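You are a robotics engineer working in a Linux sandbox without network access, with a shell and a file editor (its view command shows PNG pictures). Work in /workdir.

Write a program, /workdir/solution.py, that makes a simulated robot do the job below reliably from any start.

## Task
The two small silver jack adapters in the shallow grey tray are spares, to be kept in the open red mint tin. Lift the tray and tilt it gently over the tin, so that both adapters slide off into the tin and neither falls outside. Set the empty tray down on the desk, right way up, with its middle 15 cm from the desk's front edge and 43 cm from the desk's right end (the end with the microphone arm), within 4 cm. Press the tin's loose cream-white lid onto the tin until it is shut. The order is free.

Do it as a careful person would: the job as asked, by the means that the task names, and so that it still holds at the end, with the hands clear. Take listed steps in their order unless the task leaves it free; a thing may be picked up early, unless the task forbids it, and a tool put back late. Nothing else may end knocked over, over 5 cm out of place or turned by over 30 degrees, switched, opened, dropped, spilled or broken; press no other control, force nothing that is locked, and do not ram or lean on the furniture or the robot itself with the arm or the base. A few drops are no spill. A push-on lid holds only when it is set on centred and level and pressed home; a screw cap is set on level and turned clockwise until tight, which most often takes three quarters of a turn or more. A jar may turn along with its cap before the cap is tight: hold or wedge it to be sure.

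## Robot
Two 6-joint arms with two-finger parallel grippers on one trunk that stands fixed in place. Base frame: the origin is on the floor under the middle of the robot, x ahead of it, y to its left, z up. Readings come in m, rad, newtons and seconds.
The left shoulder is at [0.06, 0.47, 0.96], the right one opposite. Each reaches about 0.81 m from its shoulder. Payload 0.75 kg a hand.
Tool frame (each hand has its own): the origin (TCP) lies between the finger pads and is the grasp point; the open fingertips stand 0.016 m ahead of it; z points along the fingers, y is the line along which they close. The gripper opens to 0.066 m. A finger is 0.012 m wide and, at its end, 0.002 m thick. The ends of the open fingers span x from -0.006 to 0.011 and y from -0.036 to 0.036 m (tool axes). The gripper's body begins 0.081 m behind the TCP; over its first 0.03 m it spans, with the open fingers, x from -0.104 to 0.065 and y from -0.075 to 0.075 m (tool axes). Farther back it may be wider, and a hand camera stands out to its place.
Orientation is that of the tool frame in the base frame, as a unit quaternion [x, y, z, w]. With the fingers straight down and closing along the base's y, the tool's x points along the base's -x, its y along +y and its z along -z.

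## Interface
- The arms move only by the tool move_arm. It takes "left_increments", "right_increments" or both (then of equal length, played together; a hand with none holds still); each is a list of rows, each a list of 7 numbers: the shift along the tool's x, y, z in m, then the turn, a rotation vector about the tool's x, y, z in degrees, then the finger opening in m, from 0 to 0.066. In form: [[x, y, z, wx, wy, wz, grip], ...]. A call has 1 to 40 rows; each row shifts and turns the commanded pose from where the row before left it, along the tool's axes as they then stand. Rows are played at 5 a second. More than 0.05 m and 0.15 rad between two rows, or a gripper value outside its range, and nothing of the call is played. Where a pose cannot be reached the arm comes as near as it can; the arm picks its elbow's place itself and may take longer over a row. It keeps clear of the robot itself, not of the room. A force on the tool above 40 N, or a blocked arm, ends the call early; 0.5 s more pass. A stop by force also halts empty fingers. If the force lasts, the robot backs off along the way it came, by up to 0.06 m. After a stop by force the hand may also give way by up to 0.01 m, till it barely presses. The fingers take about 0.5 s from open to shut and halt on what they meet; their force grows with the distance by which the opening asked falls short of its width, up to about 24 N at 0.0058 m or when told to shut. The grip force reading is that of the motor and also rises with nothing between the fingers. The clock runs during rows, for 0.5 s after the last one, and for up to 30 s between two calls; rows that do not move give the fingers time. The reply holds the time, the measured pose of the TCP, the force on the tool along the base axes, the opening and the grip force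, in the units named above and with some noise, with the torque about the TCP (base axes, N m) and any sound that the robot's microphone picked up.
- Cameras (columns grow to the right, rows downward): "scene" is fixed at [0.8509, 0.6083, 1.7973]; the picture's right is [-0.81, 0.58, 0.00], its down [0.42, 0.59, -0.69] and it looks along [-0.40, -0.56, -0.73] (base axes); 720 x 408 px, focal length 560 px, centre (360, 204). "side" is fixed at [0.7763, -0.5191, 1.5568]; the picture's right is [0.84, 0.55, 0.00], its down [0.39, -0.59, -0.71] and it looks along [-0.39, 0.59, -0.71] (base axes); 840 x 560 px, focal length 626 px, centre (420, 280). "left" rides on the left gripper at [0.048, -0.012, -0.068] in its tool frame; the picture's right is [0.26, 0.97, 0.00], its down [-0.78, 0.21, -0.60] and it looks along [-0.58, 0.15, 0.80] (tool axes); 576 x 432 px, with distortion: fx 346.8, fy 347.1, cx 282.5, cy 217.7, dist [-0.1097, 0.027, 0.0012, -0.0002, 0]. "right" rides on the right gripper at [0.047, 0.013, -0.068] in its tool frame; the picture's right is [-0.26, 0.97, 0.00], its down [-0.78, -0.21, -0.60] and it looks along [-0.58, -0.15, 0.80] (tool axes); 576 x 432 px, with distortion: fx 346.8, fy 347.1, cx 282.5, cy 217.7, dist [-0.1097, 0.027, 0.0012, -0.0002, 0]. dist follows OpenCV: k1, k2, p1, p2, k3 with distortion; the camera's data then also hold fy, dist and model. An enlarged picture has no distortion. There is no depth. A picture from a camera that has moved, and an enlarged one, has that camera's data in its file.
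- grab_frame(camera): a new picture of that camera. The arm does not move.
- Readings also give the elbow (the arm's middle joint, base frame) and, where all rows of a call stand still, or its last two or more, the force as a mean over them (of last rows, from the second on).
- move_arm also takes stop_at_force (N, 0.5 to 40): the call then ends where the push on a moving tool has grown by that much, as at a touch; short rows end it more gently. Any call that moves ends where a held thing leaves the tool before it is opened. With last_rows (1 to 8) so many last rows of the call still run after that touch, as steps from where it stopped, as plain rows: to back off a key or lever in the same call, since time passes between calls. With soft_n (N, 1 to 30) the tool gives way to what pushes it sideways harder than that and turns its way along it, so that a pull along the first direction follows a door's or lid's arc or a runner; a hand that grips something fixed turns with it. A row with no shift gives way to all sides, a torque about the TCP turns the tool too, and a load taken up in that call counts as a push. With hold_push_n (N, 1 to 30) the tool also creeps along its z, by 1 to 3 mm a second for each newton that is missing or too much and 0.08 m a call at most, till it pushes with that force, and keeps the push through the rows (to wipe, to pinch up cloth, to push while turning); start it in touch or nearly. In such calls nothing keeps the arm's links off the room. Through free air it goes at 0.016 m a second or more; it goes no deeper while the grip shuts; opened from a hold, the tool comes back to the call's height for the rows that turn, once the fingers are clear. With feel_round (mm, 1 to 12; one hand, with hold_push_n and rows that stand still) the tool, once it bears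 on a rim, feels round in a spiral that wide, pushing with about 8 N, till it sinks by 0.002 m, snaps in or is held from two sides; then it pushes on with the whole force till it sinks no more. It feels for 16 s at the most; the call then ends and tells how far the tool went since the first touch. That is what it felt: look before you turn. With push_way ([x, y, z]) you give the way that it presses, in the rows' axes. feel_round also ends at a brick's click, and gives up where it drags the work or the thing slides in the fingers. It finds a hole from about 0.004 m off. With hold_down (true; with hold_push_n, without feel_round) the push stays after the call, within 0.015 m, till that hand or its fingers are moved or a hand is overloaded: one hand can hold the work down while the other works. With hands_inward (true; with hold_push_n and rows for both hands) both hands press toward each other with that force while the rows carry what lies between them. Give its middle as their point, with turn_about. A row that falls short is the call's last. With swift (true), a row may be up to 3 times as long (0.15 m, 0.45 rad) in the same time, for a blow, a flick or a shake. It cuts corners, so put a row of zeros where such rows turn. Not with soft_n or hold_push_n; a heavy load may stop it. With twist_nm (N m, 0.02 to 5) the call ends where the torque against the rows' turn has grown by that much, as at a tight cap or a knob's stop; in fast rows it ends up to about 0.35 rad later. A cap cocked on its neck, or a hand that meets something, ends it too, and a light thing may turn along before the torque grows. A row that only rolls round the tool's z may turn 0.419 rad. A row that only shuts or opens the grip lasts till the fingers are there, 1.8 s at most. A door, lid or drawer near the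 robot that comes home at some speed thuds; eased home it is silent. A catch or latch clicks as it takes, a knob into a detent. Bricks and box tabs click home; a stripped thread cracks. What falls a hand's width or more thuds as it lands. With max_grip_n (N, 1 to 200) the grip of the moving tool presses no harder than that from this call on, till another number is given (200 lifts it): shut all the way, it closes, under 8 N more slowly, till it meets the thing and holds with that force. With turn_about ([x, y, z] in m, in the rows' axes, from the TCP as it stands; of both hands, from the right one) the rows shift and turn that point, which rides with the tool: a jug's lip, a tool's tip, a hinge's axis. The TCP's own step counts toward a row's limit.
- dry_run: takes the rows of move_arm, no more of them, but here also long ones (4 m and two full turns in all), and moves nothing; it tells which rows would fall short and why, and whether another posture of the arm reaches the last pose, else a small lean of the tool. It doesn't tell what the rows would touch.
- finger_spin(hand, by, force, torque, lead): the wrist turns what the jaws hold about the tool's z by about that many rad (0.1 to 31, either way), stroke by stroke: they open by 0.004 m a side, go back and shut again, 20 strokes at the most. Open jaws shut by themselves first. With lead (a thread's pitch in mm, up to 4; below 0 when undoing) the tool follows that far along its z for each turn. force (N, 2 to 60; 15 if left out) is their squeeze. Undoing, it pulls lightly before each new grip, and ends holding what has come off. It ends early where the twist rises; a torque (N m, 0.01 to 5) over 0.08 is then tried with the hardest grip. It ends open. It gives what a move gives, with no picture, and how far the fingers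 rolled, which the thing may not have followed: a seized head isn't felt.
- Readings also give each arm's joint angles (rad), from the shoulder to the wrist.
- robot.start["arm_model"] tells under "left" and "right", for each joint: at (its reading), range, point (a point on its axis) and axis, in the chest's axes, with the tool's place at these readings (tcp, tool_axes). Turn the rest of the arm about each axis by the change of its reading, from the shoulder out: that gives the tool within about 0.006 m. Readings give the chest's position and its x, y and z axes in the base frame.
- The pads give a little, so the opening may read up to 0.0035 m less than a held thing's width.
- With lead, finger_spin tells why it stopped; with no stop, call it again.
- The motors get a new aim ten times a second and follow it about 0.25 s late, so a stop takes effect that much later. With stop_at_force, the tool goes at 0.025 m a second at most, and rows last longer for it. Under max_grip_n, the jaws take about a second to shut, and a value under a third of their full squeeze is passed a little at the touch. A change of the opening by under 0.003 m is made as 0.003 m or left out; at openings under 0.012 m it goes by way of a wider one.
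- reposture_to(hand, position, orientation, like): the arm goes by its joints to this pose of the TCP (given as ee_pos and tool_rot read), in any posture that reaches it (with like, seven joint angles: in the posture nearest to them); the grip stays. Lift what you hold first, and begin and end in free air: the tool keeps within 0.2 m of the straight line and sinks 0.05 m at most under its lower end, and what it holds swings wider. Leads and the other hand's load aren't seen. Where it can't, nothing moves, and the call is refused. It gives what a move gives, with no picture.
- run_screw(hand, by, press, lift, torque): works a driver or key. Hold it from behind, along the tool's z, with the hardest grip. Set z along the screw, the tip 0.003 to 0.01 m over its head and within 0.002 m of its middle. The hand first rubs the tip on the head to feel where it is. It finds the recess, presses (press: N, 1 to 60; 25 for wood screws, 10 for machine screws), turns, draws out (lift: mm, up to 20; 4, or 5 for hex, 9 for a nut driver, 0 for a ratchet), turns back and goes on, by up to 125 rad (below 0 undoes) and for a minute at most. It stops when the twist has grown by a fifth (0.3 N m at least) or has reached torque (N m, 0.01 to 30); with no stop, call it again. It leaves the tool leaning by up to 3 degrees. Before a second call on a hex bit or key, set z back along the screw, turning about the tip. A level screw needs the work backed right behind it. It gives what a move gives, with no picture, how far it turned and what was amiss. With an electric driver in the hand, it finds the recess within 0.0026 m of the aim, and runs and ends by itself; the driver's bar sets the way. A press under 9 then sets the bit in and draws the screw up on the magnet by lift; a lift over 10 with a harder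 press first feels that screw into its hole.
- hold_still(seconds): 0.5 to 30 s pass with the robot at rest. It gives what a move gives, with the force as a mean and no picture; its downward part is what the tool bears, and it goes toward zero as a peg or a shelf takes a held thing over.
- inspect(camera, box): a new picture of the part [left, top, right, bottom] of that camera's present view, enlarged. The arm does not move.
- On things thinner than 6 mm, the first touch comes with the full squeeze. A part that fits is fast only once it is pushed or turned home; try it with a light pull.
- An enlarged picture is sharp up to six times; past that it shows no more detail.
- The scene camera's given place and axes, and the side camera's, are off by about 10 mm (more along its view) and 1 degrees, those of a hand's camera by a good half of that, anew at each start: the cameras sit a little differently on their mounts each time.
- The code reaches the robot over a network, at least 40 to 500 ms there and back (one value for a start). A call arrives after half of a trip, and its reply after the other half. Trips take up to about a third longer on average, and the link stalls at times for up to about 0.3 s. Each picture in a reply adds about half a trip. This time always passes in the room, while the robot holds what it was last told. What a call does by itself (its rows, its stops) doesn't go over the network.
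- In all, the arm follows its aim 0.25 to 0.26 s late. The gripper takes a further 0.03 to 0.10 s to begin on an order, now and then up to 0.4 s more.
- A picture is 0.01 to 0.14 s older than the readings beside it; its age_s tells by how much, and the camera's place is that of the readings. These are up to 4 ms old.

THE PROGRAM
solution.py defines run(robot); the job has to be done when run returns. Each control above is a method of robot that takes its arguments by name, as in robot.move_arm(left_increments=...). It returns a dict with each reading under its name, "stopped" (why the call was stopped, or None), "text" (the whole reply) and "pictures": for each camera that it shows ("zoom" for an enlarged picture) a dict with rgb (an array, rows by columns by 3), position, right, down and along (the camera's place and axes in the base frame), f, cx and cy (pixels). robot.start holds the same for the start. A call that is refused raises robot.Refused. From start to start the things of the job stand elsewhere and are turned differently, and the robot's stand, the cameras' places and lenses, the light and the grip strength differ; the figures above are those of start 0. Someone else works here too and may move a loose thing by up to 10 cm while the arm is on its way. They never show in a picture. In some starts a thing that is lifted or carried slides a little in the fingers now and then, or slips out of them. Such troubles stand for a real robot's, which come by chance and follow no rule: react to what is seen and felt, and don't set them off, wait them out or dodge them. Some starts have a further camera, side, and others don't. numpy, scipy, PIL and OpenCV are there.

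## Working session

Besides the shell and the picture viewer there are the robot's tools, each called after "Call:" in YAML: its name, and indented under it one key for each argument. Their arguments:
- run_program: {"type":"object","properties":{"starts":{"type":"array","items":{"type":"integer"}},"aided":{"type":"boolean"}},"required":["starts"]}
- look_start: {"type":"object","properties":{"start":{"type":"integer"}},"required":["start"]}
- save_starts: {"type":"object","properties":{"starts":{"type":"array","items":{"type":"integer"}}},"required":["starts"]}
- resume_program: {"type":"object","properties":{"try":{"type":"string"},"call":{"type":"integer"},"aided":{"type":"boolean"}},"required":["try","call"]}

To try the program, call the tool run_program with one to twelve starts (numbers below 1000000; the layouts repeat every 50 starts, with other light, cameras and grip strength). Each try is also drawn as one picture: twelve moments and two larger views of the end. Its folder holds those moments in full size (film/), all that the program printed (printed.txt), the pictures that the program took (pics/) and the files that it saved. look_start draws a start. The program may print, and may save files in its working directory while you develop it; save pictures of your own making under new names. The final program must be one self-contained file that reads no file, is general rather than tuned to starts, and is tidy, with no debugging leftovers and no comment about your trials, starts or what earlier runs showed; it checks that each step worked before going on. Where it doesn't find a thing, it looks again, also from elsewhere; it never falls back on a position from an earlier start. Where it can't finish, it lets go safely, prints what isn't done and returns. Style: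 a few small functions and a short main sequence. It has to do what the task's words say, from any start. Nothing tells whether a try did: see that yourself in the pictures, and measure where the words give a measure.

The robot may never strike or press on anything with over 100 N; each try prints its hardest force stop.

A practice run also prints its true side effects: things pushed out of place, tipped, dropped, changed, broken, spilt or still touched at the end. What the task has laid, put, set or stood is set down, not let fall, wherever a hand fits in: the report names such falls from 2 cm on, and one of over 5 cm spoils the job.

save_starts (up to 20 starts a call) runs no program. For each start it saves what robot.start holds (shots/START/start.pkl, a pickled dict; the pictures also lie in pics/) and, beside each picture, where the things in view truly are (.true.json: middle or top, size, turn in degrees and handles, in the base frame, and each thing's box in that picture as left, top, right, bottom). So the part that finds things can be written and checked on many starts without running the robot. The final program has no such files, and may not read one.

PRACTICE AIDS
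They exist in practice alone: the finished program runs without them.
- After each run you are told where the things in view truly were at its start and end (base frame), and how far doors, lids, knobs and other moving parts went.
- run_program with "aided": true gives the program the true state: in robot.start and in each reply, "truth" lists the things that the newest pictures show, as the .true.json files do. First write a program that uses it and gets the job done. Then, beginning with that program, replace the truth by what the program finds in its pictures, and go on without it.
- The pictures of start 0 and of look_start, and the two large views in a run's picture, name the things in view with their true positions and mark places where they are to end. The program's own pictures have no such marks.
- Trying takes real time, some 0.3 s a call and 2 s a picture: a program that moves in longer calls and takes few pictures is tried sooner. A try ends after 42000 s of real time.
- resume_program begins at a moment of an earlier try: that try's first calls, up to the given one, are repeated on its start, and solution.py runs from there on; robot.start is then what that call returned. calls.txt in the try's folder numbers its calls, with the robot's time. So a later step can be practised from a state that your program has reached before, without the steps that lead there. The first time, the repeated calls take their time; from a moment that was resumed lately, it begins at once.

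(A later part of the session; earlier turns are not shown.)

Call:
run_program:
  starts: [355,356,357,358,359,360,361,362,363,364,365,366]

```text
start 355: the program ran to its end; ended at 485 s after 348 calls; force stops 0; side effects: none; picture: runs/090_start355/film.png
truly, at the start (base frame, m): badge blank tray middle [0.5, -0.18, 0.807], turned -90.0 degrees; mint tin middle [0.564, -0.014, 0.835], turned 71.0 degrees; jack adapter middle [0.5, -0.196, 0.809], turned -90.0 degrees; jack adapter middle [0.509, -0.171, 0.809], turned -90.0 degrees; studio desk top [0.52, -0.01, 0.8], turned -90.0 degrees; microphone boom middle [0.522, -0.336, 1.223], turned to 45.0 degrees (shut -5.0, open 45.0); mint tin lid middle [0.5, 0.1, 0.806], turned -90.0 degrees; headphones middle [0.521, 0.345, 0.842], turned -70.0 degrees
truly, at the end (base frame, m): badge blank tray middle [0.491, -0.3, 0.807], turned -112.0 degrees; mint tin middle [0.561, -0.021, 0.835], turned 70.0 degrees; jack adapter middle [0.571, -0.019, 0.808], turned 78.0 degrees; jack adapter middle [0.548, -0.015, 0.808], turned 73.0 degrees; studio desk top [0.52, -0.01, 0.8], turned -90.0 degrees; headphones middle [0.521, 0.345, 0.842], turned -70.0 degrees; right arrow key middle [0.367, -0.091, 0.678], slid to -0.0 (shut 0.0, open 0.002); down arrow key middle [0.367, -0.072, 0.678], slid to -0.0 (shut 0.0, open 0.002); microphone arm middle [0.395, -0.629, 0.965], turned to -20.0 degrees (shut -20.0, open 80.0); up arrow key middle [0.387, -0.072, 0.678], slid to -0.0 (shut 0.0, open 0.002); left arrow key middle [0.367, -0.052, 0.678], slid to -0.0 (shut 0.0, open 0.002); microphone boom middle [0.522, -0.336, 1.223], turned to 45.0 degrees (shut -5.0, open 45.0); headphone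 lead middle [0.495, 0.523, 0.808]; computer mouse middle [0.44, -0.48, 0.679], turned -98.0 degrees; h key middle [0.412, 0.117, 0.678], slid to -0.0 (shut 0.0, open 0.002); m key middle [0.391, 0.093, 0.678], slid to -0.0 (shut 0.0, open 0.002)
truly, parts that move: microphone boom turns from -5 (shut) to 45 (open) degrees: 45 at the start, 45 to 45 on the way, 45 at the end; left alt key slides from 0 (shut) to 2 (open) mm: -0 at the start, -0 to -0 on the way, -0 at the end; function key slides from 0 (shut) to 2 (open) mm: -0 at the start, -0 to -0 on the way, -0 at the end; left control key slides from 0 (shut) to 2 (open) mm: -0 at the start, -0 to -0 on the way, -0 at the end; space bar slides from 0 (shut) to 2 (open) mm: -0 at the start, -0 to -0 on the way, -0 at the end; comma key slides from 0 (shut) to 2 (open) mm: -0 at the start, -0 to -0 on the way, -0 at the end; full stop key slides from 0 (shut) to 2 (open) mm: -0 at the start, -0 to -0 on the way, -0 at the end; right alt key slides from 0 (shut) to 2 (open) mm: -0 at the start, -0 to -0 on the way, -0 at the end
Trouble: the tin is not seen where it should be.
The job is done.

start 356: the program ran to its end; ended at 656 s after 409 calls; force stops 0; side effects: none; picture: runs/090_start356/film.png
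truly, at the start (base frame, m): badge blank tray middle [0.45, -0.18, 0.807], turned -90.0 degrees; mint tin middle [0.587, -0.015, 0.835], turned 37.0 degrees; jack adapter middle [0.45, -0.196, 0.809], turned -90.0 degrees; jack adapter middle [0.459, -0.171, 0.809], turned -90.0 degrees; studio desk top [0.47, -0.01, 0.8], turned -90.0 degrees; microphone boom middle [0.472, -0.336, 1.223], turned to 45.0 degrees (shut -5.0, open 45.0); mint tin lid middle [0.45, 0.1, 0.806], turned -90.0 degrees; headphones middle [0.471, 0.345, 0.842], turned -70.0 degrees; gate pedal footswitch middle [0.616, -0.192, 0.847], slid to -0.0 (shut 0.0, open 0.004); chorus pedal footswitch middle [0.646, -0.117, 0.847], slid to -0.0 (shut 0.0, open 0.004); preamp power switch middle [0.682, -0.29, 0.911], turned to 38.0 degrees (shut 0.0, open 38.0)
truly, at the end (base frame, m): badge blank tray middle [0.446, -0.301, 0.807], turned -112.0 degrees; mint tin middle [0.579, -0.013, 0.835], turned 35.0 degrees; jack adapter middle [0.583, -0.01, 0.808], turned 2.0 degrees; jack adapter middle [0.585, 0.011, 0.827], turned -142.0 degrees; studio desk top [0.47, -0.01, 0.8], turned -90.0 degrees; headphones middle [0.471, 0.345, 0.842], turned -70.0 degrees; right arrow key middle [0.317, -0.091, 0.678], slid to -0.0 (shut 0.0, open 0.002); microphone boom middle [0.472, -0.336, 1.223], turned to 45.0 degrees (shut -5.0, open 45.0); down arrow key middle [0.317, -0.072, 0.678], slid to -0.0 (shut 0.0, open 0.002); microphone arm middle [0.345, -0.629, 0.965], turned to -20.0 degrees (shut -20.0, open 80.0); up arrow key middle [0.337, -0.072, 0.678], slid to -0.0 (shut 0.0, open 0.002); headphone lead middle [0.445, 0.523, 0.808]; left arrow key middle [0.317, -0.052, 0.678], slid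 to -0.0 (shut 0.0, open 0.002); space bar middle [0.317, 0.11, 0.678], slid to -0.0 (shut 0.0, open 0.002); right shift key middle [0.341, -0.006, 0.678], slid to -0.0 (shut 0.0, open 0.002); right control key middle [0.317, 0.004, 0.678], slid to -0.0 (shut 0.0, open 0.002)
truly, parts that move: microphone boom turns from -5 (shut) to 45 (open) degrees: 45 at the start, 45 to 45 on the way, 45 at the end; gate pedal footswitch slides from 0 (shut) to 4 (open) mm: -0 at the start, -0 to -0 on the way, -0 at the end; chorus pedal footswitch slides from 0 (shut) to 4 (open) mm: -0 at the start, -0 to -0 on the way, -0 at the end; preamp power switch turns from 0 (shut) to 38 (open) degrees: 38 at the start, 38 to 38 on the way, 38 at the end; right arrow key slides from 0 (shut) to 2 (open) mm: -0 at the start, -0 to -0 on the way, -0 at the end; down arrow key slides from 0 (shut) to 2 (open) mm: -0 at the start, -0 to -0 on the way, -0 at the end; left arrow key slides from 0 (shut) to 2 (open) mm: -0 at the start, -0 to -0 on the way, -0 at the end; up arrow key slides from 0 (shut) to 2 (open) mm: -0 at the start, -0 to -0 on the way, -0 at the end
Trouble: the adapters are not both seen in the tin.
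All steps are done, but the adapters could not both be made out in the tin.

start 357: the program ran to its end; ended at 413 s after 351 calls; force stops 0; side effects: none; picture: runs/090_start357/film.png
truly, at the start (base frame, m): badge blank tray middle [0.4, -0.13, 0.807], turned -90.0 degrees; mint tin middle [0.519, 0.095, 0.835], turned 56.0 degrees; jack adapter middle [0.4, -0.146, 0.809], turned -90.0 degrees; jack adapter middle [0.409, -0.121, 0.809], turned -90.0 degrees; studio desk top [0.42, 0.04, 0.8], turned -90.0 degrees; microphone boom middle [0.422, -0.286, 1.223], turned to 45.0 degrees (shut -5.0, open 45.0); mint tin lid middle [0.4, 0.15, 0.806], turned -90.0 degrees; headphones middle [0.421, 0.394, 0.842], turned -70.0 degrees; gate pedal footswitch middle [0.566, -0.142, 0.847], slid to -0.0 (shut 0.0, open 0.004)
truly, at the end (base frame, m): badge blank tray middle [0.384, -0.245, 0.807], turned -114.0 degrees; mint tin middle [0.519, 0.093, 0.835], turned 53.0 degrees; jack adapter middle [0.511, 0.106, 0.808], turned 55.0 degrees; jack adapter middle [0.517, 0.089, 0.808], turned 65.0 degrees; studio desk top [0.42, 0.04, 0.8], turned -90.0 degrees; headphones middle [0.421, 0.394, 0.842], turned -70.0 degrees; microphone arm middle [0.294, -0.579, 0.965], turned to -20.0 degrees (shut -20.0, open 80.0); microphone boom middle [0.422, -0.286, 1.223], turned to 45.0 degrees (shut -5.0, open 45.0); right arrow key middle [0.267, -0.041, 0.678], slid to -0.0 (shut 0.0, open 0.002); mint tin lid middle [0.519, 0.093, 0.876], turned -123.0 degrees; headphone lead middle [0.396, 0.573, 0.808]; down arrow key middle [0.267, -0.022, 0.678], slid to -0.0 (shut 0.0, open 0.002); gate pedal footswitch middle [0.566, -0.142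, 0.847], slid to -0.0 (shut 0.0, open 0.004); left arrow key middle [0.267, -0.002, 0.678], slid to -0.0 (shut 0.0, open 0.002); computer keyboard middle [0.309, 0.12, 0.667], turned -90.0 degrees; preamp phantom switch middle [0.632, -0.285, 0.902], turned to -0.0 degrees (shut 0.0, open 38.0)
truly, parts that move: microphone boom turns from -5 (shut) to 45 (open) degrees: 45 at the start, 45 to 45 on the way, 45 at the end; gate pedal footswitch slides from 0 (shut) to 4 (open) mm: -0 at the start, -0 to -0 on the way, -0 at the end; microphone arm turns from -20 (shut) to 80 (open) degrees: -20 at the start, -20 to -20 on the way, -20 at the end; monitor controller mono switch turns from 0 (shut) to 38 (open) degrees: -0 at the start, -0 to -0 on the way, -0 at the end; function key slides from 0 (shut) to 2 (open) mm: -0 at the start, -0 to -0 on the way, -0 at the end; space bar slides from 0 (shut) to 2 (open) mm: -0 at the start, -0 to -0 on the way, -0 at the end; left alt key slides from 0 (shut) to 2 (open) mm: -0 at the start, -0 to -0 on the way, -0 at the end; left control key slides from 0 (shut) to 2 (open) mm: -0 at the start, -0 to -0 on the way, -0 at the end
The job is done.

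start 358: the program ran to its end; ended at 397 s after 319 calls; force stops 0; side effects: none; picture: runs/090_start358/film.png
truly, at the start (base frame, m): badge blank tray middle [0.4, -0.13, 0.807], turned -90.0 degrees; mint tin middle [0.53, 0.101, 0.835], turned 176.0 degrees; jack adapter middle [0.4, -0.146, 0.809], turned -90.0 degrees; jack adapter middle [0.409, -0.121, 0.809], turned -90.0 degrees; studio desk top [0.42, 0.04, 0.8], turned -90.0 degrees; microphone boom middle [0.422, -0.286, 1.223], turned to 45.0 degrees (shut -5.0, open 45.0); mint tin lid middle [0.4, 0.15, 0.806], turned -90.0 degrees; gate pedal footswitch middle [0.566, -0.142, 0.847], slid to -0.0 (shut 0.0, open 0.004); headphones middle [0.421, 0.395, 0.842], turned -70.0 degrees; chorus pedal footswitch middle [0.596, -0.067, 0.847], slid to -0.0 (shut 0.0, open 0.004); preamp power switch middle [0.632, -0.239, 0.911], turned to 38.0 degrees (shut 0.0, open 38.0)
truly, at the end (base frame, m): badge blank tray middle [0.382, -0.25, 0.807], turned -116.0 degrees; mint tin middle [0.533, 0.098, 0.835], turned 173.0 degrees; jack adapter middle [0.528, 0.109, 0.808], turned 175.0 degrees; jack adapter middle [0.528, 0.092, 0.808], turned 163.0 degrees; studio desk top [0.42, 0.04, 0.8], turned -90.0 degrees; headphones middle [0.421, 0.395, 0.842], turned -70.0 degrees; microphone arm middle [0.295, -0.579, 0.965], turned to -20.0 degrees (shut -20.0, open 80.0); microphone boom middle [0.422, -0.286, 1.223], turned to 45.0 degrees (shut -5.0, open 45.0); space bar middle [0.267, 0.16, 0.678], slid to -0.0 (shut 0.0, open 0.002); headphone lead middle [0.395, 0.573, 0.808]; mint tin lid middle [0.533, 0.098, 0.876], turned -4.0 degrees; right arrow key middle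 [0.267, -0.041, 0.678], slid to -0.0 (shut 0.0, open 0.002); down arrow key middle [0.267, -0.022, 0.678], slid to -0.0 (shut 0.0, open 0.002); gate pedal footswitch middle [0.566, -0.142, 0.847], slid to -0.0 (shut 0.0, open 0.004); computer keyboard middle [0.309, 0.12, 0.667], turned -90.0 degrees; right alt key middle [0.267, 0.084, 0.678], slid to -0.0 (shut 0.0, open 0.002)
truly, parts that move: microphone boom turns from -5 (shut) to 45 (open) degrees: 45 at the start, 45 to 45 on the way, 45 at the end; gate pedal footswitch slides from 0 (shut) to 4 (open) mm: -0 at the start, -0 to -0 on the way, -0 at the end; chorus pedal footswitch slides from 0 (shut) to 4 (open) mm: -0 at the start, -0 to -0 on the way, -0 at the end; preamp power switch turns from 0 (shut) to 38 (open) degrees: 38 at the start, 38 to 38 on the way, 38 at the end; microphone arm turns from -20 (shut) to 80 (open) degrees: -20 at the start, -20 to -20 on the way, -20 at the end; monitor controller mono switch turns from 0 (shut) to 38 (open) degrees: -0 at the start, -0 to -0 on the way, -0 at the end; function key slides from 0 (shut) to 2 (open) mm: -0 at the start, -0 to -0 on the way, -0 at the end; left alt key slides from 0 (shut) to 2 (open) mm: -0 at the start, -0 to -0 on the way, -0 at the end
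The job is done.

start 359: the program ran to its end; ended at 627 s after 482 calls; force stops 0; side effects: none; picture: runs/090_start359/film.png
truly, at the start (base frame, m): badge blank tray middle [0.5, -0.18, 0.807], turned -90.0 degrees; mint tin middle [0.574, 0.057, 0.835], turned 99.0 degrees; jack adapter middle [0.5, -0.196, 0.809], turned -90.0 degrees; jack adapter middle [0.509, -0.171, 0.809], turned -90.0 degrees; studio desk top [0.52, -0.01, 0.8], turned -90.0 degrees; microphone boom middle [0.522, -0.336, 1.223], turned to 45.0 degrees (shut -5.0, open 45.0); mint tin lid middle [0.5, 0.1, 0.806], turned -90.0 degrees; headphones middle [0.521, 0.345, 0.842], turned -70.0 degrees
truly, at the end (base frame, m): badge blank tray middle [0.48, -0.307, 0.807], turned -118.0 degrees; mint tin middle [0.581, 0.069, 0.835], turned 101.0 degrees; jack adapter middle [0.587, 0.077, 0.808], turned 124.0 degrees; jack adapter middle [0.566, 0.065, 0.808], turned 103.0 degrees; studio desk top [0.52, -0.01, 0.8], turned -90.0 degrees; headphones middle [0.521, 0.345, 0.842], turned -70.0 degrees; right arrow key middle [0.367, -0.091, 0.678], slid to -0.0 (shut 0.0, open 0.002); microphone arm middle [0.395, -0.629, 0.965], turned to -20.0 degrees (shut -20.0, open 80.0); down arrow key middle [0.367, -0.072, 0.678], slid to -0.0 (shut 0.0, open 0.002); microphone boom middle [0.522, -0.336, 1.223], turned to 45.0 degrees (shut -5.0, open 45.0); up arrow key middle [0.387, -0.072, 0.678], slid to -0.0 (shut 0.0, open 0.002); headphone lead middle [0.495, 0.523, 0.808]; left arrow key middle [0.367, -0.052, 0.678], slid to -0.0 (shut 0.0, open 0.002); computer mouse middle [0.44, -0.48, 0.679], turned -98.0 degrees; mint tin lid middle [0.581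, 0.069, 0.876], turned -82.0 degrees; right control key middle [0.367, 0.004, 0.678], slid to -0.0 (shut 0.0, open 0.002)
truly, parts that move: microphone boom turns from -5 (shut) to 45 (open) degrees: 45 at the start, 45 to 45 on the way, 45 at the end; left alt key slides from 0 (shut) to 2 (open) mm: -0 at the start, -0 to -0 on the way, -0 at the end; function key slides from 0 (shut) to 2 (open) mm: -0 at the start, -0 to -0 on the way, -0 at the end; left control key slides from 0 (shut) to 2 (open) mm: -0 at the start, -0 to -0 on the way, -0 at the end; space bar slides from 0 (shut) to 2 (open) mm: -0 at the start, -0 to -0 on the way, -0 at the end; m key slides from 0 (shut) to 2 (open) mm: -0 at the start, -0 to -0 on the way, -0 at the end; comma key slides from 0 (shut) to 2 (open) mm: -0 at the start, -0 to -0 on the way, -0 at the end; full stop key slides from 0 (shut) to 2 (open) mm: -0 at the start, -0 to -0 on the way, -0 at the end
Trouble: the left hand has missed its grasp.
Trouble: the right arm has stopped in row 8 (right hand): the held thing left the tool; the commanded pose is now the measured one.
Trouble: the right arm has stopped in row 6 (right hand): the held thing left the tool; the commanded pose is now the measured one.
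The job is done.

start 360: the program ran to its end; ended at 429 s after 342 calls; force stops 0; side effects: none; picture: runs/090_start360/film.png
truly, at the start (base frame, m): badge blank tray middle [0.4, -0.13, 0.807], turned -90.0 degrees; mint tin middle [0.321, 0.052, 0.835], turned 168.0 degrees; jack adapter middle [0.4, -0.146, 0.809], turned -90.0 degrees; jack adapter middle [0.409, -0.121, 0.809], turned -90.0 degrees; studio desk top [0.42, 0.04, 0.8], turned -90.0 degrees; microphone boom middle [0.422, -0.286, 1.223], turned to 45.0 degrees (shut -5.0, open 45.0); mint tin lid middle [0.4, 0.15, 0.806], turned -90.0 degrees; headphones middle [0.421, 0.394, 0.842], turned -70.0 degrees; gate pedal footswitch middle [0.566, -0.142, 0.847], slid to -0.0 (shut 0.0, open 0.004); chorus pedal footswitch middle [0.596, -0.067, 0.847], slid to -0.0 (shut 0.0, open 0.004); preamp power switch middle [0.632, -0.24, 0.911], turned to 38.0 degrees (shut 0.0, open 38.0)
truly, at the end (base frame, m): badge blank tray middle [0.389, -0.259, 0.807], turned -115.0 degrees; mint tin middle [0.326, 0.052, 0.835], turned 167.0 degrees; jack adapter middle [0.327, 0.066, 0.808], turned 169.0 degrees; jack adapter middle [0.332, 0.056, 0.808], turned -11.0 degrees; studio desk top [0.42, 0.04, 0.8], turned -90.0 degrees; headphones middle [0.421, 0.394, 0.842], turned -70.0 degrees; mint tin lid middle [0.326, 0.052, 0.876], turned 168.0 degrees; microphone arm middle [0.294, -0.579, 0.965], turned to -20.0 degrees (shut -20.0, open 80.0); microphone boom middle [0.422, -0.286, 1.223], turned to 45.0 degrees (shut -5.0, open 45.0); headphone lead middle [0.396, 0.573, 0.808]; right arrow key middle [0.267, -0.041, 0.678], slid to -0.0 (shut 0.0, open 0.002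); gate pedal footswitch middle [0.566, -0.142, 0.847], slid to -0.0 (shut 0.0, open 0.004); down arrow key middle [0.267, -0.022, 0.678], slid to -0.0 (shut 0.0, open 0.002); computer keyboard middle [0.309, 0.12, 0.667], turned -90.0 degrees; right alt key middle [0.267, 0.084, 0.678], slid to -0.0 (shut 0.0, open 0.002); left arrow key middle [0.267, -0.002, 0.678], slid to -0.0 (shut 0.0, open 0.002)
truly, parts that move: microphone boom turns from -5 (shut) to 45 (open) degrees: 45 at the start, 45 to 45 on the way, 45 at the end; gate pedal footswitch slides from 0 (shut) to 4 (open) mm: -0 at the start, -0 to -0 on the way, -0 at the end; chorus pedal footswitch slides from 0 (shut) to 4 (open) mm: -0 at the start, -0 to -0 on the way, -0 at the end; preamp power switch turns from 0 (shut) to 38 (open) degrees: 38 at the start, 38 to 38 on the way, 38 at the end; microphone arm turns from -20 (shut) to 80 (open) degrees: -20 at the start, -20 to -20 on the way, -20 at the end; monitor controller mono switch turns from 0 (shut) to 38 (open) degrees: -0 at the start, -0 to -0 on the way, -0 at the end; function key slides from 0 (shut) to 2 (open) mm: -0 at the start, -0 to -0 on the way, -0 at the end; space bar slides from 0 (shut) to 2 (open) mm: -0 at the start, -0 to -0 on the way, -0 at the end
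Trouble: the tin is not seen where it should be.
The job is done.

start 361: the program ran to its end; ended at 490 s after 393 calls; force stops 0; side effects: none; picture: runs/090_start361/film.png
truly, at the start (base frame, m): badge blank tray middle [0.45, -0.13, 0.807], turned -90.0 degrees; mint tin middle [0.356, 0.04, 0.835], turned 73.0 degrees; jack adapter middle [0.45, -0.146, 0.809], turned -90.0 degrees; jack adapter middle [0.459, -0.121, 0.809], turned -90.0 degrees; studio desk top [0.47, 0.04, 0.8], turned -90.0 degrees; microphone boom middle [0.472, -0.286, 1.223], turned to 45.0 degrees (shut -5.0, open 45.0); mint tin lid middle [0.45, 0.15, 0.806], turned -90.0 degrees; gate pedal footswitch middle [0.616, -0.142, 0.847], slid to -0.0 (shut 0.0, open 0.004); microphone arm middle [0.344, -0.579, 0.965], turned to -20.0 degrees (shut -20.0, open 80.0); preamp power switch middle [0.682, -0.24, 0.911], turned to 38.0 degrees (shut 0.0, open 38.0); preamp phantom switch middle [0.682, -0.285, 0.902], turned to -0.0 degrees (shut 0.0, open 38.0)
truly, at the end (base frame, m): badge blank tray middle [0.432, -0.265, 0.807], turned -110.0 degrees; mint tin middle [0.349, 0.046, 0.835], turned 71.0 degrees; jack adapter middle [0.338, 0.052, 0.808], turned 63.0 degrees; jack adapter middle [0.352, 0.04, 0.808], turned 57.0 degrees; studio desk top [0.47, 0.04, 0.8], turned -90.0 degrees; headphones middle [0.471, 0.394, 0.842], turned -70.0 degrees; mint tin lid middle [0.349, 0.046, 0.876], turned 72.0 degrees; microphone arm middle [0.344, -0.579, 0.965], turned to -20.0 degrees (shut -20.0, open 80.0); left control key middle [0.317, 0.286, 0.678], slid to -0.0 (shut 0.0, open 0.002); microphone boom middle [0.472, -0.286, 1.223], turned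 to 45.0 degrees (shut -5.0, open 45.0); left alt key middle [0.317, 0.257, 0.678], slid to -0.0 (shut 0.0, open 0.002); computer mouse middle [0.39, -0.43, 0.679], turned -98.0 degrees; function key middle [0.317, 0.232, 0.678], slid to -0.0 (shut 0.0, open 0.002); space bar middle [0.317, 0.16, 0.678], slid to -0.0 (shut 0.0, open 0.002); headphone lead middle [0.446, 0.573, 0.808]; computer keyboard middle [0.359, 0.12, 0.667], turned -90.0 degrees
truly, parts that move: microphone boom turns from -5 (shut) to 45 (open) degrees: 45 at the start, 45 to 45 on the way, 45 at the end; gate pedal footswitch slides from 0 (shut) to 4 (open) mm: -0 at the start, -0 to -0 on the way, -0 at the end; microphone arm turns from -20 (shut) to 80 (open) degrees: -20 at the start, -20 to -20 on the way, -20 at the end; preamp power switch turns from 0 (shut) to 38 (open) degrees: 38 at the start, 38 to 38 on the way, 38 at the end; preamp phantom switch turns from 0 (shut) to 38 (open) degrees: -0 at the start, -0 to -0 on the way, -0 at the end; function key slides from 0 (shut) to 2 (open) mm: -0 at the start, -0 to -0 on the way, -0 at the end; space bar slides from 0 (shut) to 2 (open) mm: -0 at the start, -0 to -0 on the way, -0 at the end; left alt key slides from 0 (shut) to 2 (open) mm: -0 at the start, -0 to -0 on the way, -0 at the end
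Trouble: the right arm has stopped in row 7 (right hand): the held thing left the tool; the commanded pose is now the measured one.
Trouble: the left arm has stopped in row 5 (left hand): the held thing left the tool; the commanded pose is now the measured one.
The job is done.

start 362: the program ran to its end; ended at 422 s after 317 calls; force stops 0; side effects: none; picture: runs/090_start362/film.png
truly, at the start (base frame, m): badge blank tray middle [0.45, -0.08, 0.807], turned -90.0 degrees; mint tin middle [0.467, 0.052, 0.835], turned -28.0 degrees; jack adapter middle [0.45, -0.096, 0.809], turned -90.0 degrees; jack adapter middle [0.459, -0.071, 0.809], turned -90.0 degrees; studio desk top [0.47, 0.09, 0.8], turned -90.0 degrees; microphone boom middle [0.472, -0.236, 1.223], turned to 45.0 degrees (shut -5.0, open 45.0); mint tin lid middle [0.45, 0.2, 0.806], turned -90.0 degrees; headphones middle [0.471, 0.444, 0.842], turned -70.0 degrees; microphone arm middle [0.344, -0.529, 0.965], turned to -20.0 degrees (shut -20.0, open 80.0)
truly, at the end (base frame, m): badge blank tray middle [0.433, -0.215, 0.807], turned -120.0 degrees; mint tin middle [0.462, 0.045, 0.835], turned -31.0 degrees; jack adapter middle [0.452, 0.035, 0.808], turned 145.0 degrees; jack adapter middle [0.456, 0.046, 0.808], turned 144.0 degrees; studio desk top [0.47, 0.09, 0.8], turned -90.0 degrees; microphone arm middle [0.344, -0.529, 0.965], turned to -20.0 degrees (shut -20.0, open 80.0); headphones middle [0.471, 0.444, 0.842], turned -70.0 degrees; computer mouse middle [0.39, -0.38, 0.679], turned -98.0 degrees; microphone boom middle [0.472, -0.236, 1.223], turned to 45.0 degrees (shut -5.0, open 45.0); mint tin lid middle [0.462, 0.045, 0.876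], turned -30.0 degrees; right alt key middle [0.317, 0.134, 0.678], slid to -0.0 (shut 0.0, open 0.002); computer keyboard middle [0.359, 0.17, 0.667], turned -90.0 degrees; right control key middle [0.317, 0.104, 0.678], slid to -0.0 (shut 0.0, open 0.002); vocal microphone lead middle [0.498, -0.558, 0.824]; right arrow key middle [0.317, 0.009, 0.678], slid to -0.0 (shut 0.0, open 0.002); left arrow key middle [0.317, 0.048, 0.678], slid to -0.0 (shut 0.0, open 0.002)
truly, parts that move: microphone boom turns from -5 (shut) to 45 (open) degrees: 45 at the start, 45 to 45 on the way, 45 at the end; microphone arm turns from -20 (shut) to 80 (open) degrees: -20 at the start, -20 to -20 on the way, -20 at the end; down arrow key slides from 0 (shut) to 2 (open) mm: -0 at the start, -0 to -0 on the way, -0 at the end; right arrow key slides from 0 (shut) to 2 (open) mm: -0 at the start, -0 to -0 on the way, -0 at the end; space bar slides from 0 (shut) to 2 (open) mm: -0 at the start, -0 to -0 on the way, -0 at the end; right alt key slides from 0 (shut) to 2 (open) mm: -0 at the start, -0 to -0 on the way, -0 at the end; function key slides from 0 (shut) to 2 (open) mm: -0 at the start, -0 to -0 on the way, -0 at the end; right control key slides from 0 (shut) to 2 (open) mm: -0 at the start, -0 to -0 on the way, -0 at the end
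The job is done.

start 363: the program ran to its end; ended at 402 s after 326 calls; force stops 0; side effects: none; picture: runs/090_start363/film.png
truly, at the start (base frame, m): badge blank tray middle [0.5, -0.13, 0.807], turned -90.0 degrees; mint tin middle [0.54, 0.013, 0.835], turned 37.0 degrees; jack adapter middle [0.5, -0.146, 0.809], turned -90.0 degrees; jack adapter middle [0.509, -0.121, 0.809], turned -90.0 degrees; studio desk top [0.52, 0.04, 0.8], turned -90.0 degrees; microphone boom middle [0.522, -0.286, 1.223], turned to 45.0 degrees (shut -5.0, open 45.0); mint tin lid middle [0.5, 0.15, 0.806], turned -90.0 degrees
truly, at the end (base frame, m): badge blank tray middle [0.493, -0.238, 0.807], turned -114.0 degrees; mint tin middle [0.539, 0.018, 0.835], turned 41.0 degrees; jack adapter middle [0.542, 0.02, 0.808], turned 57.0 degrees; jack adapter middle [0.529, 0.023, 0.808], turned -130.0 degrees; studio desk top [0.52, 0.04, 0.8], turned -90.0 degrees; headphones middle [0.521, 0.394, 0.842], turned -70.0 degrees; microphone arm middle [0.394, -0.579, 0.965], turned to -20.0 degrees (shut -20.0, open 80.0); left control key middle [0.367, 0.286, 0.678], slid to -0.0 (shut 0.0, open 0.002); left alt key middle [0.367, 0.257, 0.678], slid to -0.0 (shut 0.0, open 0.002); function key middle [0.367, 0.232, 0.678], slid to -0.0 (shut 0.0, open 0.002); space bar middle [0.367, 0.16, 0.678], slid to -0.0 (shut 0.0, open 0.002); computer mouse middle [0.44, -0.43, 0.679], turned -98.0 degrees; microphone boom middle [0.522, -0.286, 1.223], turned to 45.0 degrees (shut -5.0, open 45.0); right arrow key middle [0.367, -0.041, 0.678], slid to -0.0 (shut 0.0, open 0.002); down arrow key middle [0.367, -0.022, 0.678], slid to -0.0 (shut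 0.0, open 0.002); up arrow key middle [0.387, -0.022, 0.678], slid to -0.0 (shut 0.0, open 0.002)
truly, parts that move: microphone boom turns from -5 (shut) to 45 (open) degrees: 45 at the start, 45 to 45 on the way, 45 at the end; microphone arm turns from -20 (shut) to 80 (open) degrees: -20 at the start, -20 to -20 on the way, -20 at the end; function key slides from 0 (shut) to 2 (open) mm: -0 at the start, -0 to -0 on the way, -0 at the end; space bar slides from 0 (shut) to 2 (open) mm: -0 at the start, -0 to -0 on the way, -0 at the end; left alt key slides from 0 (shut) to 2 (open) mm: -0 at the start, -0 to -0 on the way, -0 at the end; left control key slides from 0 (shut) to 2 (open) mm: -0 at the start, -0 to -0 on the way, -0 at the end; right alt key slides from 0 (shut) to 2 (open) mm: -0 at the start, -0 to -0 on the way, -0 at the end; right control key slides from 0 (shut) to 2 (open) mm: -0 at the start, -0 to -0 on the way, -0 at the end
The job is done.

start 364: the program ran to its end; ended at 469 s after 341 calls; force stops 0; side effects: none; picture: runs/090_start364/film.png
truly, at the start (base frame, m): badge blank tray middle [0.45, -0.13, 0.807], turned -90.0 degrees; mint tin middle [0.557, 0.056, 0.835], turned -96.0 degrees; jack adapter middle [0.45, -0.146, 0.809], turned -90.0 degrees; jack adapter middle [0.459, -0.121, 0.809], turned -90.0 degrees; studio desk top [0.47, 0.04, 0.8], turned -90.0 degrees; microphone boom middle [0.472, -0.286, 1.223], turned to 45.0 degrees (shut -5.0, open 45.0); mint tin lid middle [0.45, 0.15, 0.806], turned -90.0 degrees; headphones middle [0.471, 0.395, 0.842], turned -70.0 degrees; gate pedal footswitch middle [0.616, -0.142, 0.847], slid to -0.0 (shut 0.0, open 0.004)
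truly, at the end (base frame, m): badge blank tray middle [0.434, -0.256, 0.807], turned -112.0 degrees; mint tin middle [0.559, 0.051, 0.835], turned -85.0 degrees; jack adapter middle [0.551, 0.045, 0.808], turned 98.0 degrees; jack adapter middle [0.566, 0.054, 0.808], turned 116.0 degrees; studio desk top [0.47, 0.04, 0.8], turned -90.0 degrees; headphones middle [0.471, 0.395, 0.842], turned -70.0 degrees; microphone arm middle [0.345, -0.579, 0.965], turned to -20.0 degrees (shut -20.0, open 80.0); microphone boom middle [0.472, -0.286, 1.223], turned to 45.0 degrees (shut -5.0, open 45.0); right arrow key middle [0.317, -0.041, 0.678], slid to -0.0 (shut 0.0, open 0.002); headphone lead middle [0.445, 0.573, 0.808]; up arrow key middle [0.337, -0.022, 0.678], slid to -0.0 (shut 0.0, open 0.002); computer keyboard middle [0.359, 0.12, 0.667], turned -90.0 degrees; mint tin lid middle [0.559, 0.051, 0.876], turned -85.0 degrees; gate pedal footswitch middle [0.616, -0.142, 0.847], slid to -0.0 (shut 0.0, open 0.004)
truly, parts that move: microphone boom turns from -5 (shut) to 45 (open) degrees: 45 at the start, 45 to 45 on the way, 45 at the end; gate pedal footswitch slides from 0 (shut) to 4 (open) mm: -0 at the start, -0 to -0 on the way, -0 at the end; microphone arm turns from -20 (shut) to 80 (open) degrees: -20 at the start, -20 to -20 on the way, -20 at the end; right arrow key slides from 0 (shut) to 2 (open) mm: -0 at the start, -0 to -0 on the way, -0 at the end; function key slides from 0 (shut) to 2 (open) mm: -0 at the start, -0 to -0 on the way, -0 at the end; left alt key slides from 0 (shut) to 2 (open) mm: -0 at the start, -0 to -0 on the way, -0 at the end; b key slides from 0 (shut) to 2 (open) mm: -0 at the start, -0 to -0 on the way, -0 at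 the end; space bar slides from 0 (shut) to 2 (open) mm: -0 at the start, -0 to -0 on the way, -0 at the end
Trouble: the tin is not seen where it should be.
The job is done.

start 365: the program ran to its end; ended at 484 s after 334 calls; force stops 0; side effects: none; picture: runs/090_start365/film.png
truly, at the start (base frame, m): badge blank tray middle [0.45, -0.08, 0.807], turned -90.0 degrees; mint tin middle [0.55, -0.004, 0.835], turned -3.0 degrees; jack adapter middle [0.45, -0.096, 0.809], turned -90.0 degrees; jack adapter middle [0.459, -0.071, 0.809], turned -90.0 degrees; studio desk top [0.47, 0.09, 0.8], turned -90.0 degrees; microphone boom middle [0.472, -0.236, 1.223], turned to 45.0 degrees (shut -5.0, open 45.0); mint tin lid middle [0.45, 0.2, 0.806], turned -90.0 degrees; gate pedal footswitch middle [0.616, -0.092, 0.847], slid to -0.0 (shut 0.0, open 0.004)
truly, at the end (base frame, m): badge blank tray middle [0.439, -0.197, 0.807], turned -117.0 degrees; mint tin middle [0.537, -0.012, 0.835], turned -16.0 degrees; jack adapter middle [0.528, -0.007, 0.808], turned -150.0 degrees; jack adapter middle [0.538, -0.029, 0.808], turned 166.0 degrees; studio desk top [0.47, 0.09, 0.8], turned -90.0 degrees; microphone arm middle [0.345, -0.529, 0.965], turned to -20.0 degrees (shut -20.0, open 80.0); headphones middle [0.471, 0.445, 0.842], turned -70.0 degrees; computer mouse middle [0.39, -0.38, 0.679], turned -98.0 degrees; microphone boom middle [0.472, -0.236, 1.223], turned to 45.0 degrees (shut -5.0, open 45.0); computer keyboard middle [0.359, 0.17, 0.667], turned -90.0 degrees; vocal microphone lead middle [0.498, -0.558, 0.824]; mint tin lid middle [0.537, -0.012, 0.876], turned -15.0 degrees; headphone lead middle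 [0.445, 0.623, 0.808]
truly, parts that move: microphone boom turns from -5 (shut) to 45 (open) degrees: 45 at the start, 45 to 45 on the way, 45 at the end; gate pedal footswitch slides from 0 (shut) to 4 (open) mm: -0 at the start, -0 to -0 on the way, -0 at the end; microphone arm turns from -20 (shut) to 80 (open) degrees: -20 at the start, -20 to -20 on the way, -20 at the end; space bar slides from 0 (shut) to 2 (open) mm: -0 at the start, -0 to -0 on the way, -0 at the end; m key slides from 0 (shut) to 2 (open) mm: -0 at the start, -0 to -0 on the way, -0 at the end; comma key slides from 0 (shut) to 2 (open) mm: -0 at the start, -0 to -0 on the way, -0 at the end; right alt key slides from 0 (shut) to 2 (open) mm: -0 at the start, -0 to -0 on the way, -0 at the end; function key slides from 0 (shut) to 2 (open) mm: -0 at the start, -0 to -0 on the way, -0 at the end
The job is done.

start 366: the program ran to its end; ended at 447 s after 341 calls; force stops 0; side effects: none; picture: runs/090_start366/film.png
truly, at the start (base frame, m): badge blank tray middle [0.4, -0.13, 0.807], turned -90.0 degrees; mint tin middle [0.359, 0.052, 0.835], turned 101.0 degrees; jack adapter middle [0.4, -0.146, 0.809], turned -90.0 degrees; jack adapter middle [0.409, -0.121, 0.809], turned -90.0 degrees; studio desk top [0.42, 0.04, 0.8], turned -90.0 degrees; microphone boom middle [0.423, -0.283, 1.211], turned to 42.3 degrees (shut -5.0, open 45.0); mint tin lid middle [0.4, 0.15, 0.806], turned -90.0 degrees; headphones middle [0.421, 0.395, 0.842], turned -70.0 degrees; gate pedal footswitch middle [0.566, -0.142, 0.847], slid to -0.0 (shut 0.0, open 0.004)
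truly, at the end (base frame, m): badge blank tray middle [0.373, -0.257, 0.807], turned -120.0 degrees; mint tin middle [0.353, 0.062, 0.835], turned 101.0 degrees; jack adapter middle [0.336, 0.065, 0.808], turned 103.0 degrees; jack adapter middle [0.348, 0.068, 0.808], turned 98.0 degrees; studio desk top [0.42, 0.04, 0.8], turned -90.0 degrees; headphones middle [0.421, 0.395, 0.842], turned -70.0 degrees; mint tin lid middle [0.353, 0.062, 0.876], turned -79.0 degrees; microphone arm middle [0.295, -0.579, 0.965], turned to -20.0 degrees (shut -20.0, open 80.0); microphone boom middle [0.423, -0.283, 1.211], turned to 42.3 degrees (shut -5.0, open 45.0); left alt key middle [0.267, 0.257, 0.678], slid to -0.0 (shut 0.0, open 0.002); function key middle [0.267, 0.232, 0.678], slid to -0.0 (shut 0.0, open 0.002); space bar middle [0.267, 0.16, 0.678], slid to -0.0 (shut 0.0, open 0.002); right arrow key middle [0.267, -0.041, 0.678], slid to -0.0 (shut 0.0, open 0.002); gate pedal footswitch middle [0.566, -0.142, 0.847], slid to -0.0 (shut 0.0, open 0.004); computer keyboard middle [0.309, 0.12, 0.667], turned -90.0 degrees; down arrow key middle [0.267, -0.022, 0.678], slid to -0.0 (shut 0.0, open 0.002)
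truly, parts that move: microphone boom turns from -5 (shut) to 45 (open) degrees: 42.3 at the start, 42.3 to 42.3 on the way, 42.3 at the end; gate pedal footswitch slides from 0 (shut) to 4 (open) mm: -0 at the start, -0 to -0 on the way, -0 at the end; microphone arm turns from -20 (shut) to 80 (open) degrees: -20 at the start, -20 to -20 on the way, -20 at the end; monitor controller mono switch turns from 0 (shut) to 38 (open) degrees: -0 at the start, -0 to -0 on the way, -0 at the end; function key slides from 0 (shut) to 2 (open) mm: -0 at the start, -0 to -0 on the way, -0 at the end; space bar slides from 0 (shut) to 2 (open) mm: -0 at the start, -0 to -0 on the way, -0 at the end; left alt key slides from 0 (shut) to 2 (open) mm: -0 at the start, -0 to -0 on the way, -0 at the end; left control key slides from 0 (shut) to 2 (open) mm: -0 at the start, -0 to -0 on the way, -0 at the end
The job is done.
```

View /workdir/runs/090_start355/film.png

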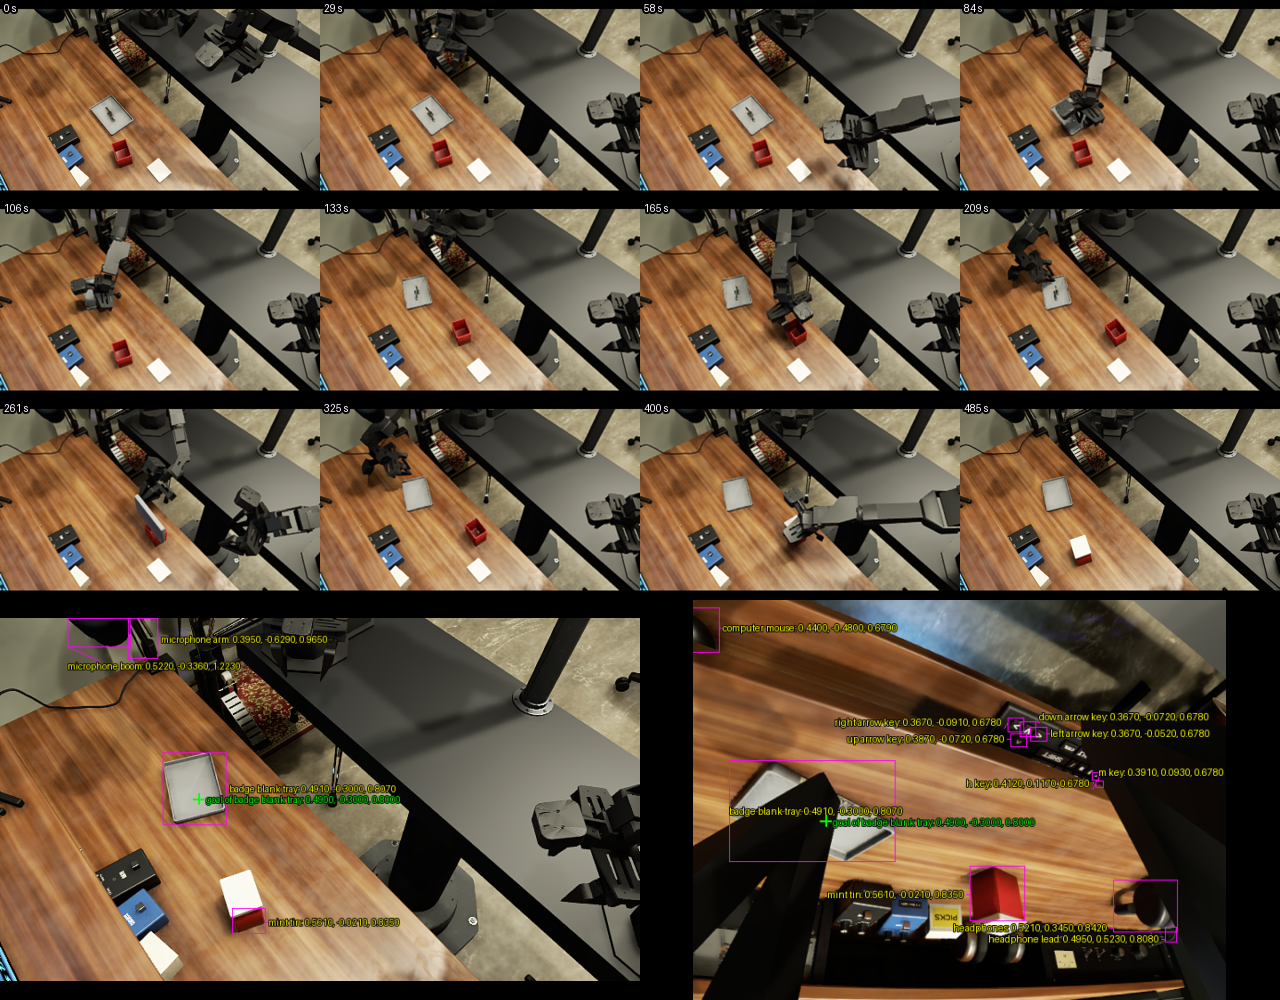

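View /workdir/runs/090_start356/film.png

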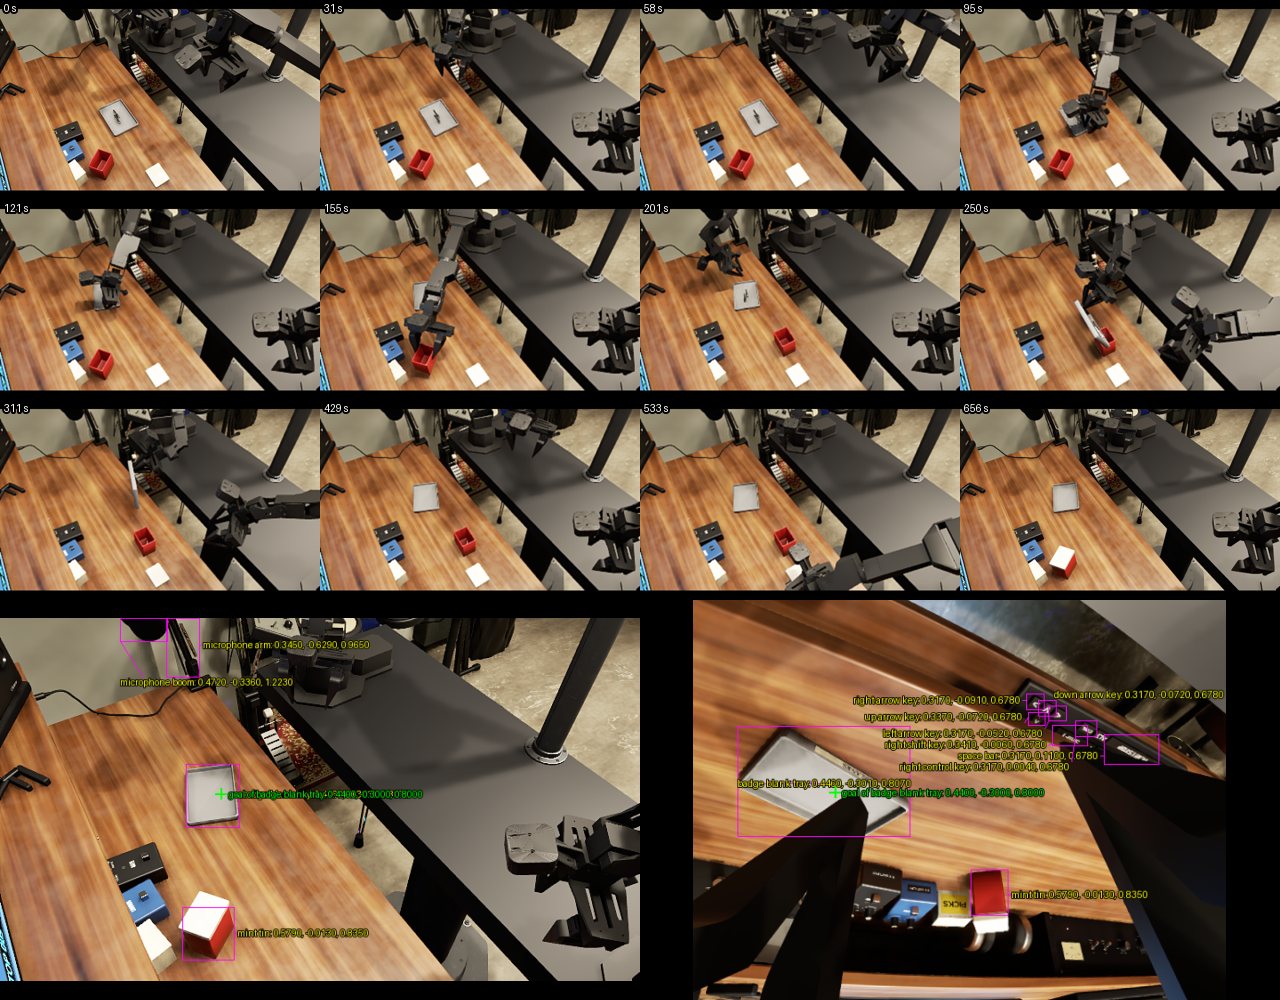

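View /workdir/runs/090_start363/film.png

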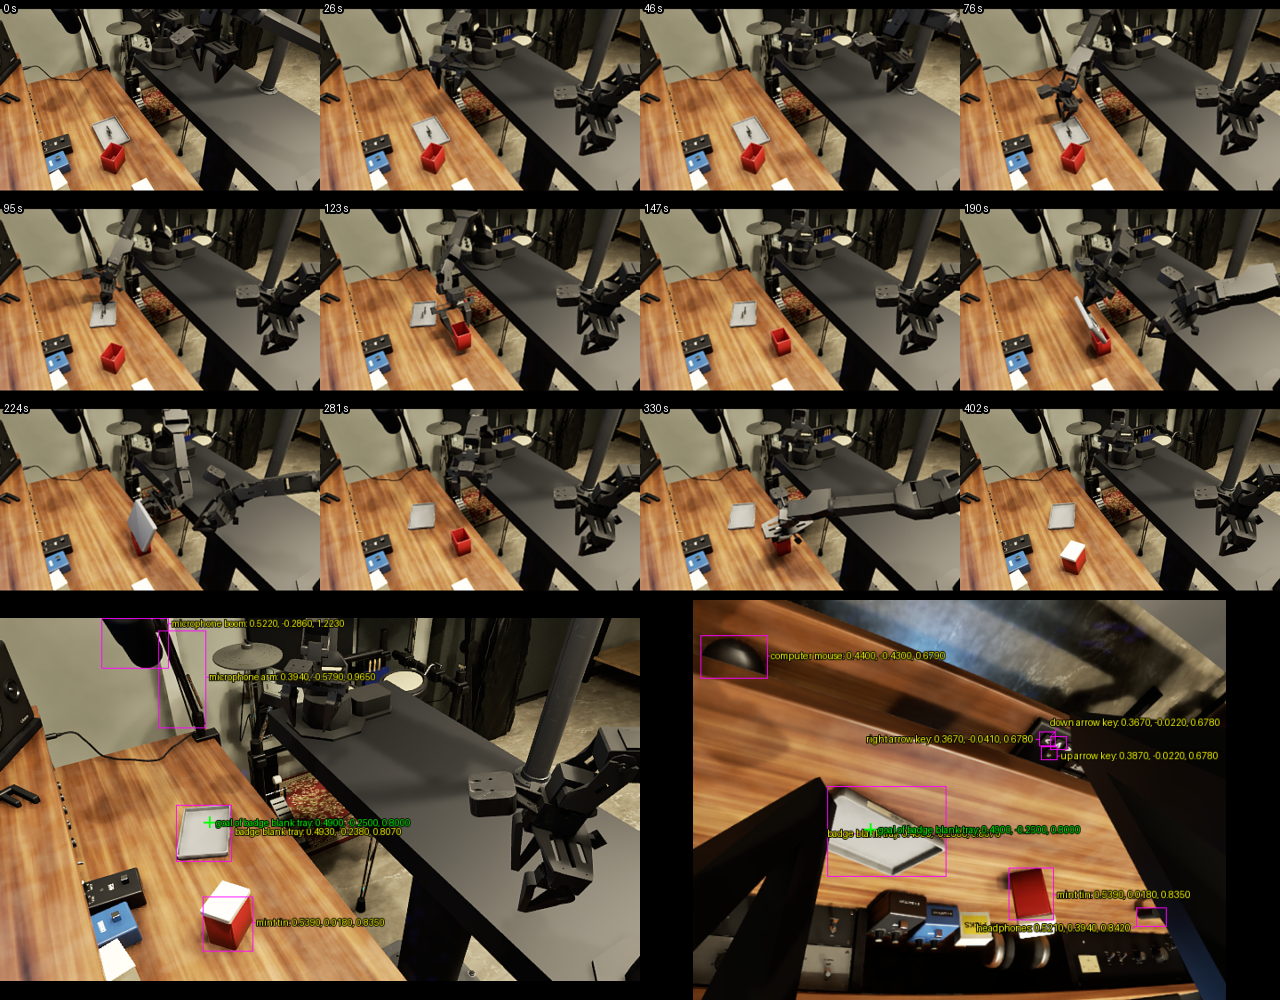

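```bash
cd /workdir; ls runs/090_start355 runs/090_start355/film; ls runs/090_start355/pics | tail -5; for s in 359 361; do echo == $s; grep -n "left the tool" runs/090_start$s/calls.txt | cut -c1-260; done; for s in 355 356 357 358 359 360 361 362 363 364 365 366; do echo -n "$s: "; grep -ci "click\|snap" runs/090_start$s/calls.txt; done; head -5 runs/090_start355/calls.txt | cut -c1-300
```

```text
runs/090_start355:
calls.txt
film
film.png
pics
printed.txt
solution.py

runs/090_start355/film:
00_0s.png
01_29s.png
02_58s.png
03_84s.png
04_106s.png
05_133s.png
06_165s.png
07_209s.png
08_261s.png
09_325s.png
10_400s.png
11_485s.png
366_zoom.png
389_right.json
389_right.png
390_zoom.json
390_zoom.png
== 359
== 361
355: 0
356: 0
357: 0
358: 0
359: 0
360: 0
361: 0
362: 0
363: 0
364: 0
365: 0
366: 0
1 2.1 s move_arm
2 2.3 s grab_frame
3 4.7 s move_arm
4 5.0 s grab_frame
5 7.5 s move_arm
```

```bash
cd /workdir; grep -n "def " solution.py | sed -n 60,140p; sed -n '/^def press_lid/,/^def run/p' solution.py | head -220
```

```text
535:def forearm(side, T):
543:def stretch(side, *poses):
556:    def __init__(self):
559:    def listen(self, reading):
567:    def __init__(self, robot, side, ear):
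576:    def pose(self):
581:    def width(self):
585:    def push(self):
590:    def joints(self):
594:    def lag(self):
599:    def holding(self):
602:    def play(self, way, rest):
620:    def anchor(self):
629:    def move(self, goal=None, speed=0.12, rest=1):
639:    def nudge(self, goal, speed=0.06):
646:    def follow(self, *poses):
652:    def settle(self, goal, within=0.0015, height=0.003):
663:    def sink(self, line, step):
669:    def touch_down(self, goal, within=0.0015):
682:    def press(self):
692:    def set_fingers(self, opening):
696:    def grip(self, width):
707:    def lift(self, height=0.025):
711:    def put(self, goal, within=0.004):
721:    def let_go(self):
732:    def look(self, shape=None, at=None, margin=0.02):
748:    def calibrate(self, poses):
760:    def viewpoint(self, T):
767:    def aimed(self, eye, target, roll=np.eye(4)):
791:def sight(arm, shape, guess, least, span=0.02, **options):
799:def find(arm, shape, near, radius, least=0.55):
815:def close_in(arm, shape, T, grasp):
833:    def __init__(self, robot):
840:    def note(self, shape, T, like):
844:    def park(self, arm):
852:    def use(self, side):
857:    def search(self, arm, shape, radius, *places):
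869:    def examine(self, arm, shape):
887:    def strain(self, side, *poses):
897:    def grazes_tin(self, T):
902:    def choose(self, shape, plans):
915:    def confirm(self, shape, plans):
925:    def take(self, shape, plans):
945:    def carry(self, shape, plans, height=0.025):
982:def cross_grasp(back, z, flip, lean, skew=0):
987:def wall_grasp(shape, thickness, z, wall, flip, lean):
994:def tipped(angle):
1002:def pouring(angle, along=None):
1013:def pour_way(tray, tin, angle):
1024:    def __init__(self, robot):
1033:    def emptied(self):
1037:    def lid_on_tin(self):
1042:    def survey(self):
1054:    def view_desk(self, corner, pitch, aside, least, slack):
1066:    def measure_desk(self):
1079:    def examine_tray(self):
1088:    def tray_plans(self):
1095:    def place_tray(self):
1105:    def bother(self, tin):
1115:    def tin_plans(self):
1130:    def ready_tin(self):
1142:    def pour_plans(self):
1147:    def pour(self):
1161:    def adapter_plans(self, place):
1167:    def gather(self):
1180:    def fill_tin(self):
1194:    def watch_tin(self, angle):
1204:    def tilt_tray(self, home, tin):
1232:    def look_into_tin(self):
1254:    def lid_plans(self):
1262:    def set_lid(self, plan, T):
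1284:    def press_lid(self, lid):
1293:    def shut_tin(self):
1310:    def return_plans(self, seen):
1330:    def tin_at_home(self, distance, angle):
1337:    def return_tin(self):
1349:    def attempt(self, step, tries=10):
1360:    def clear(self):
1370:def run(robot):
```

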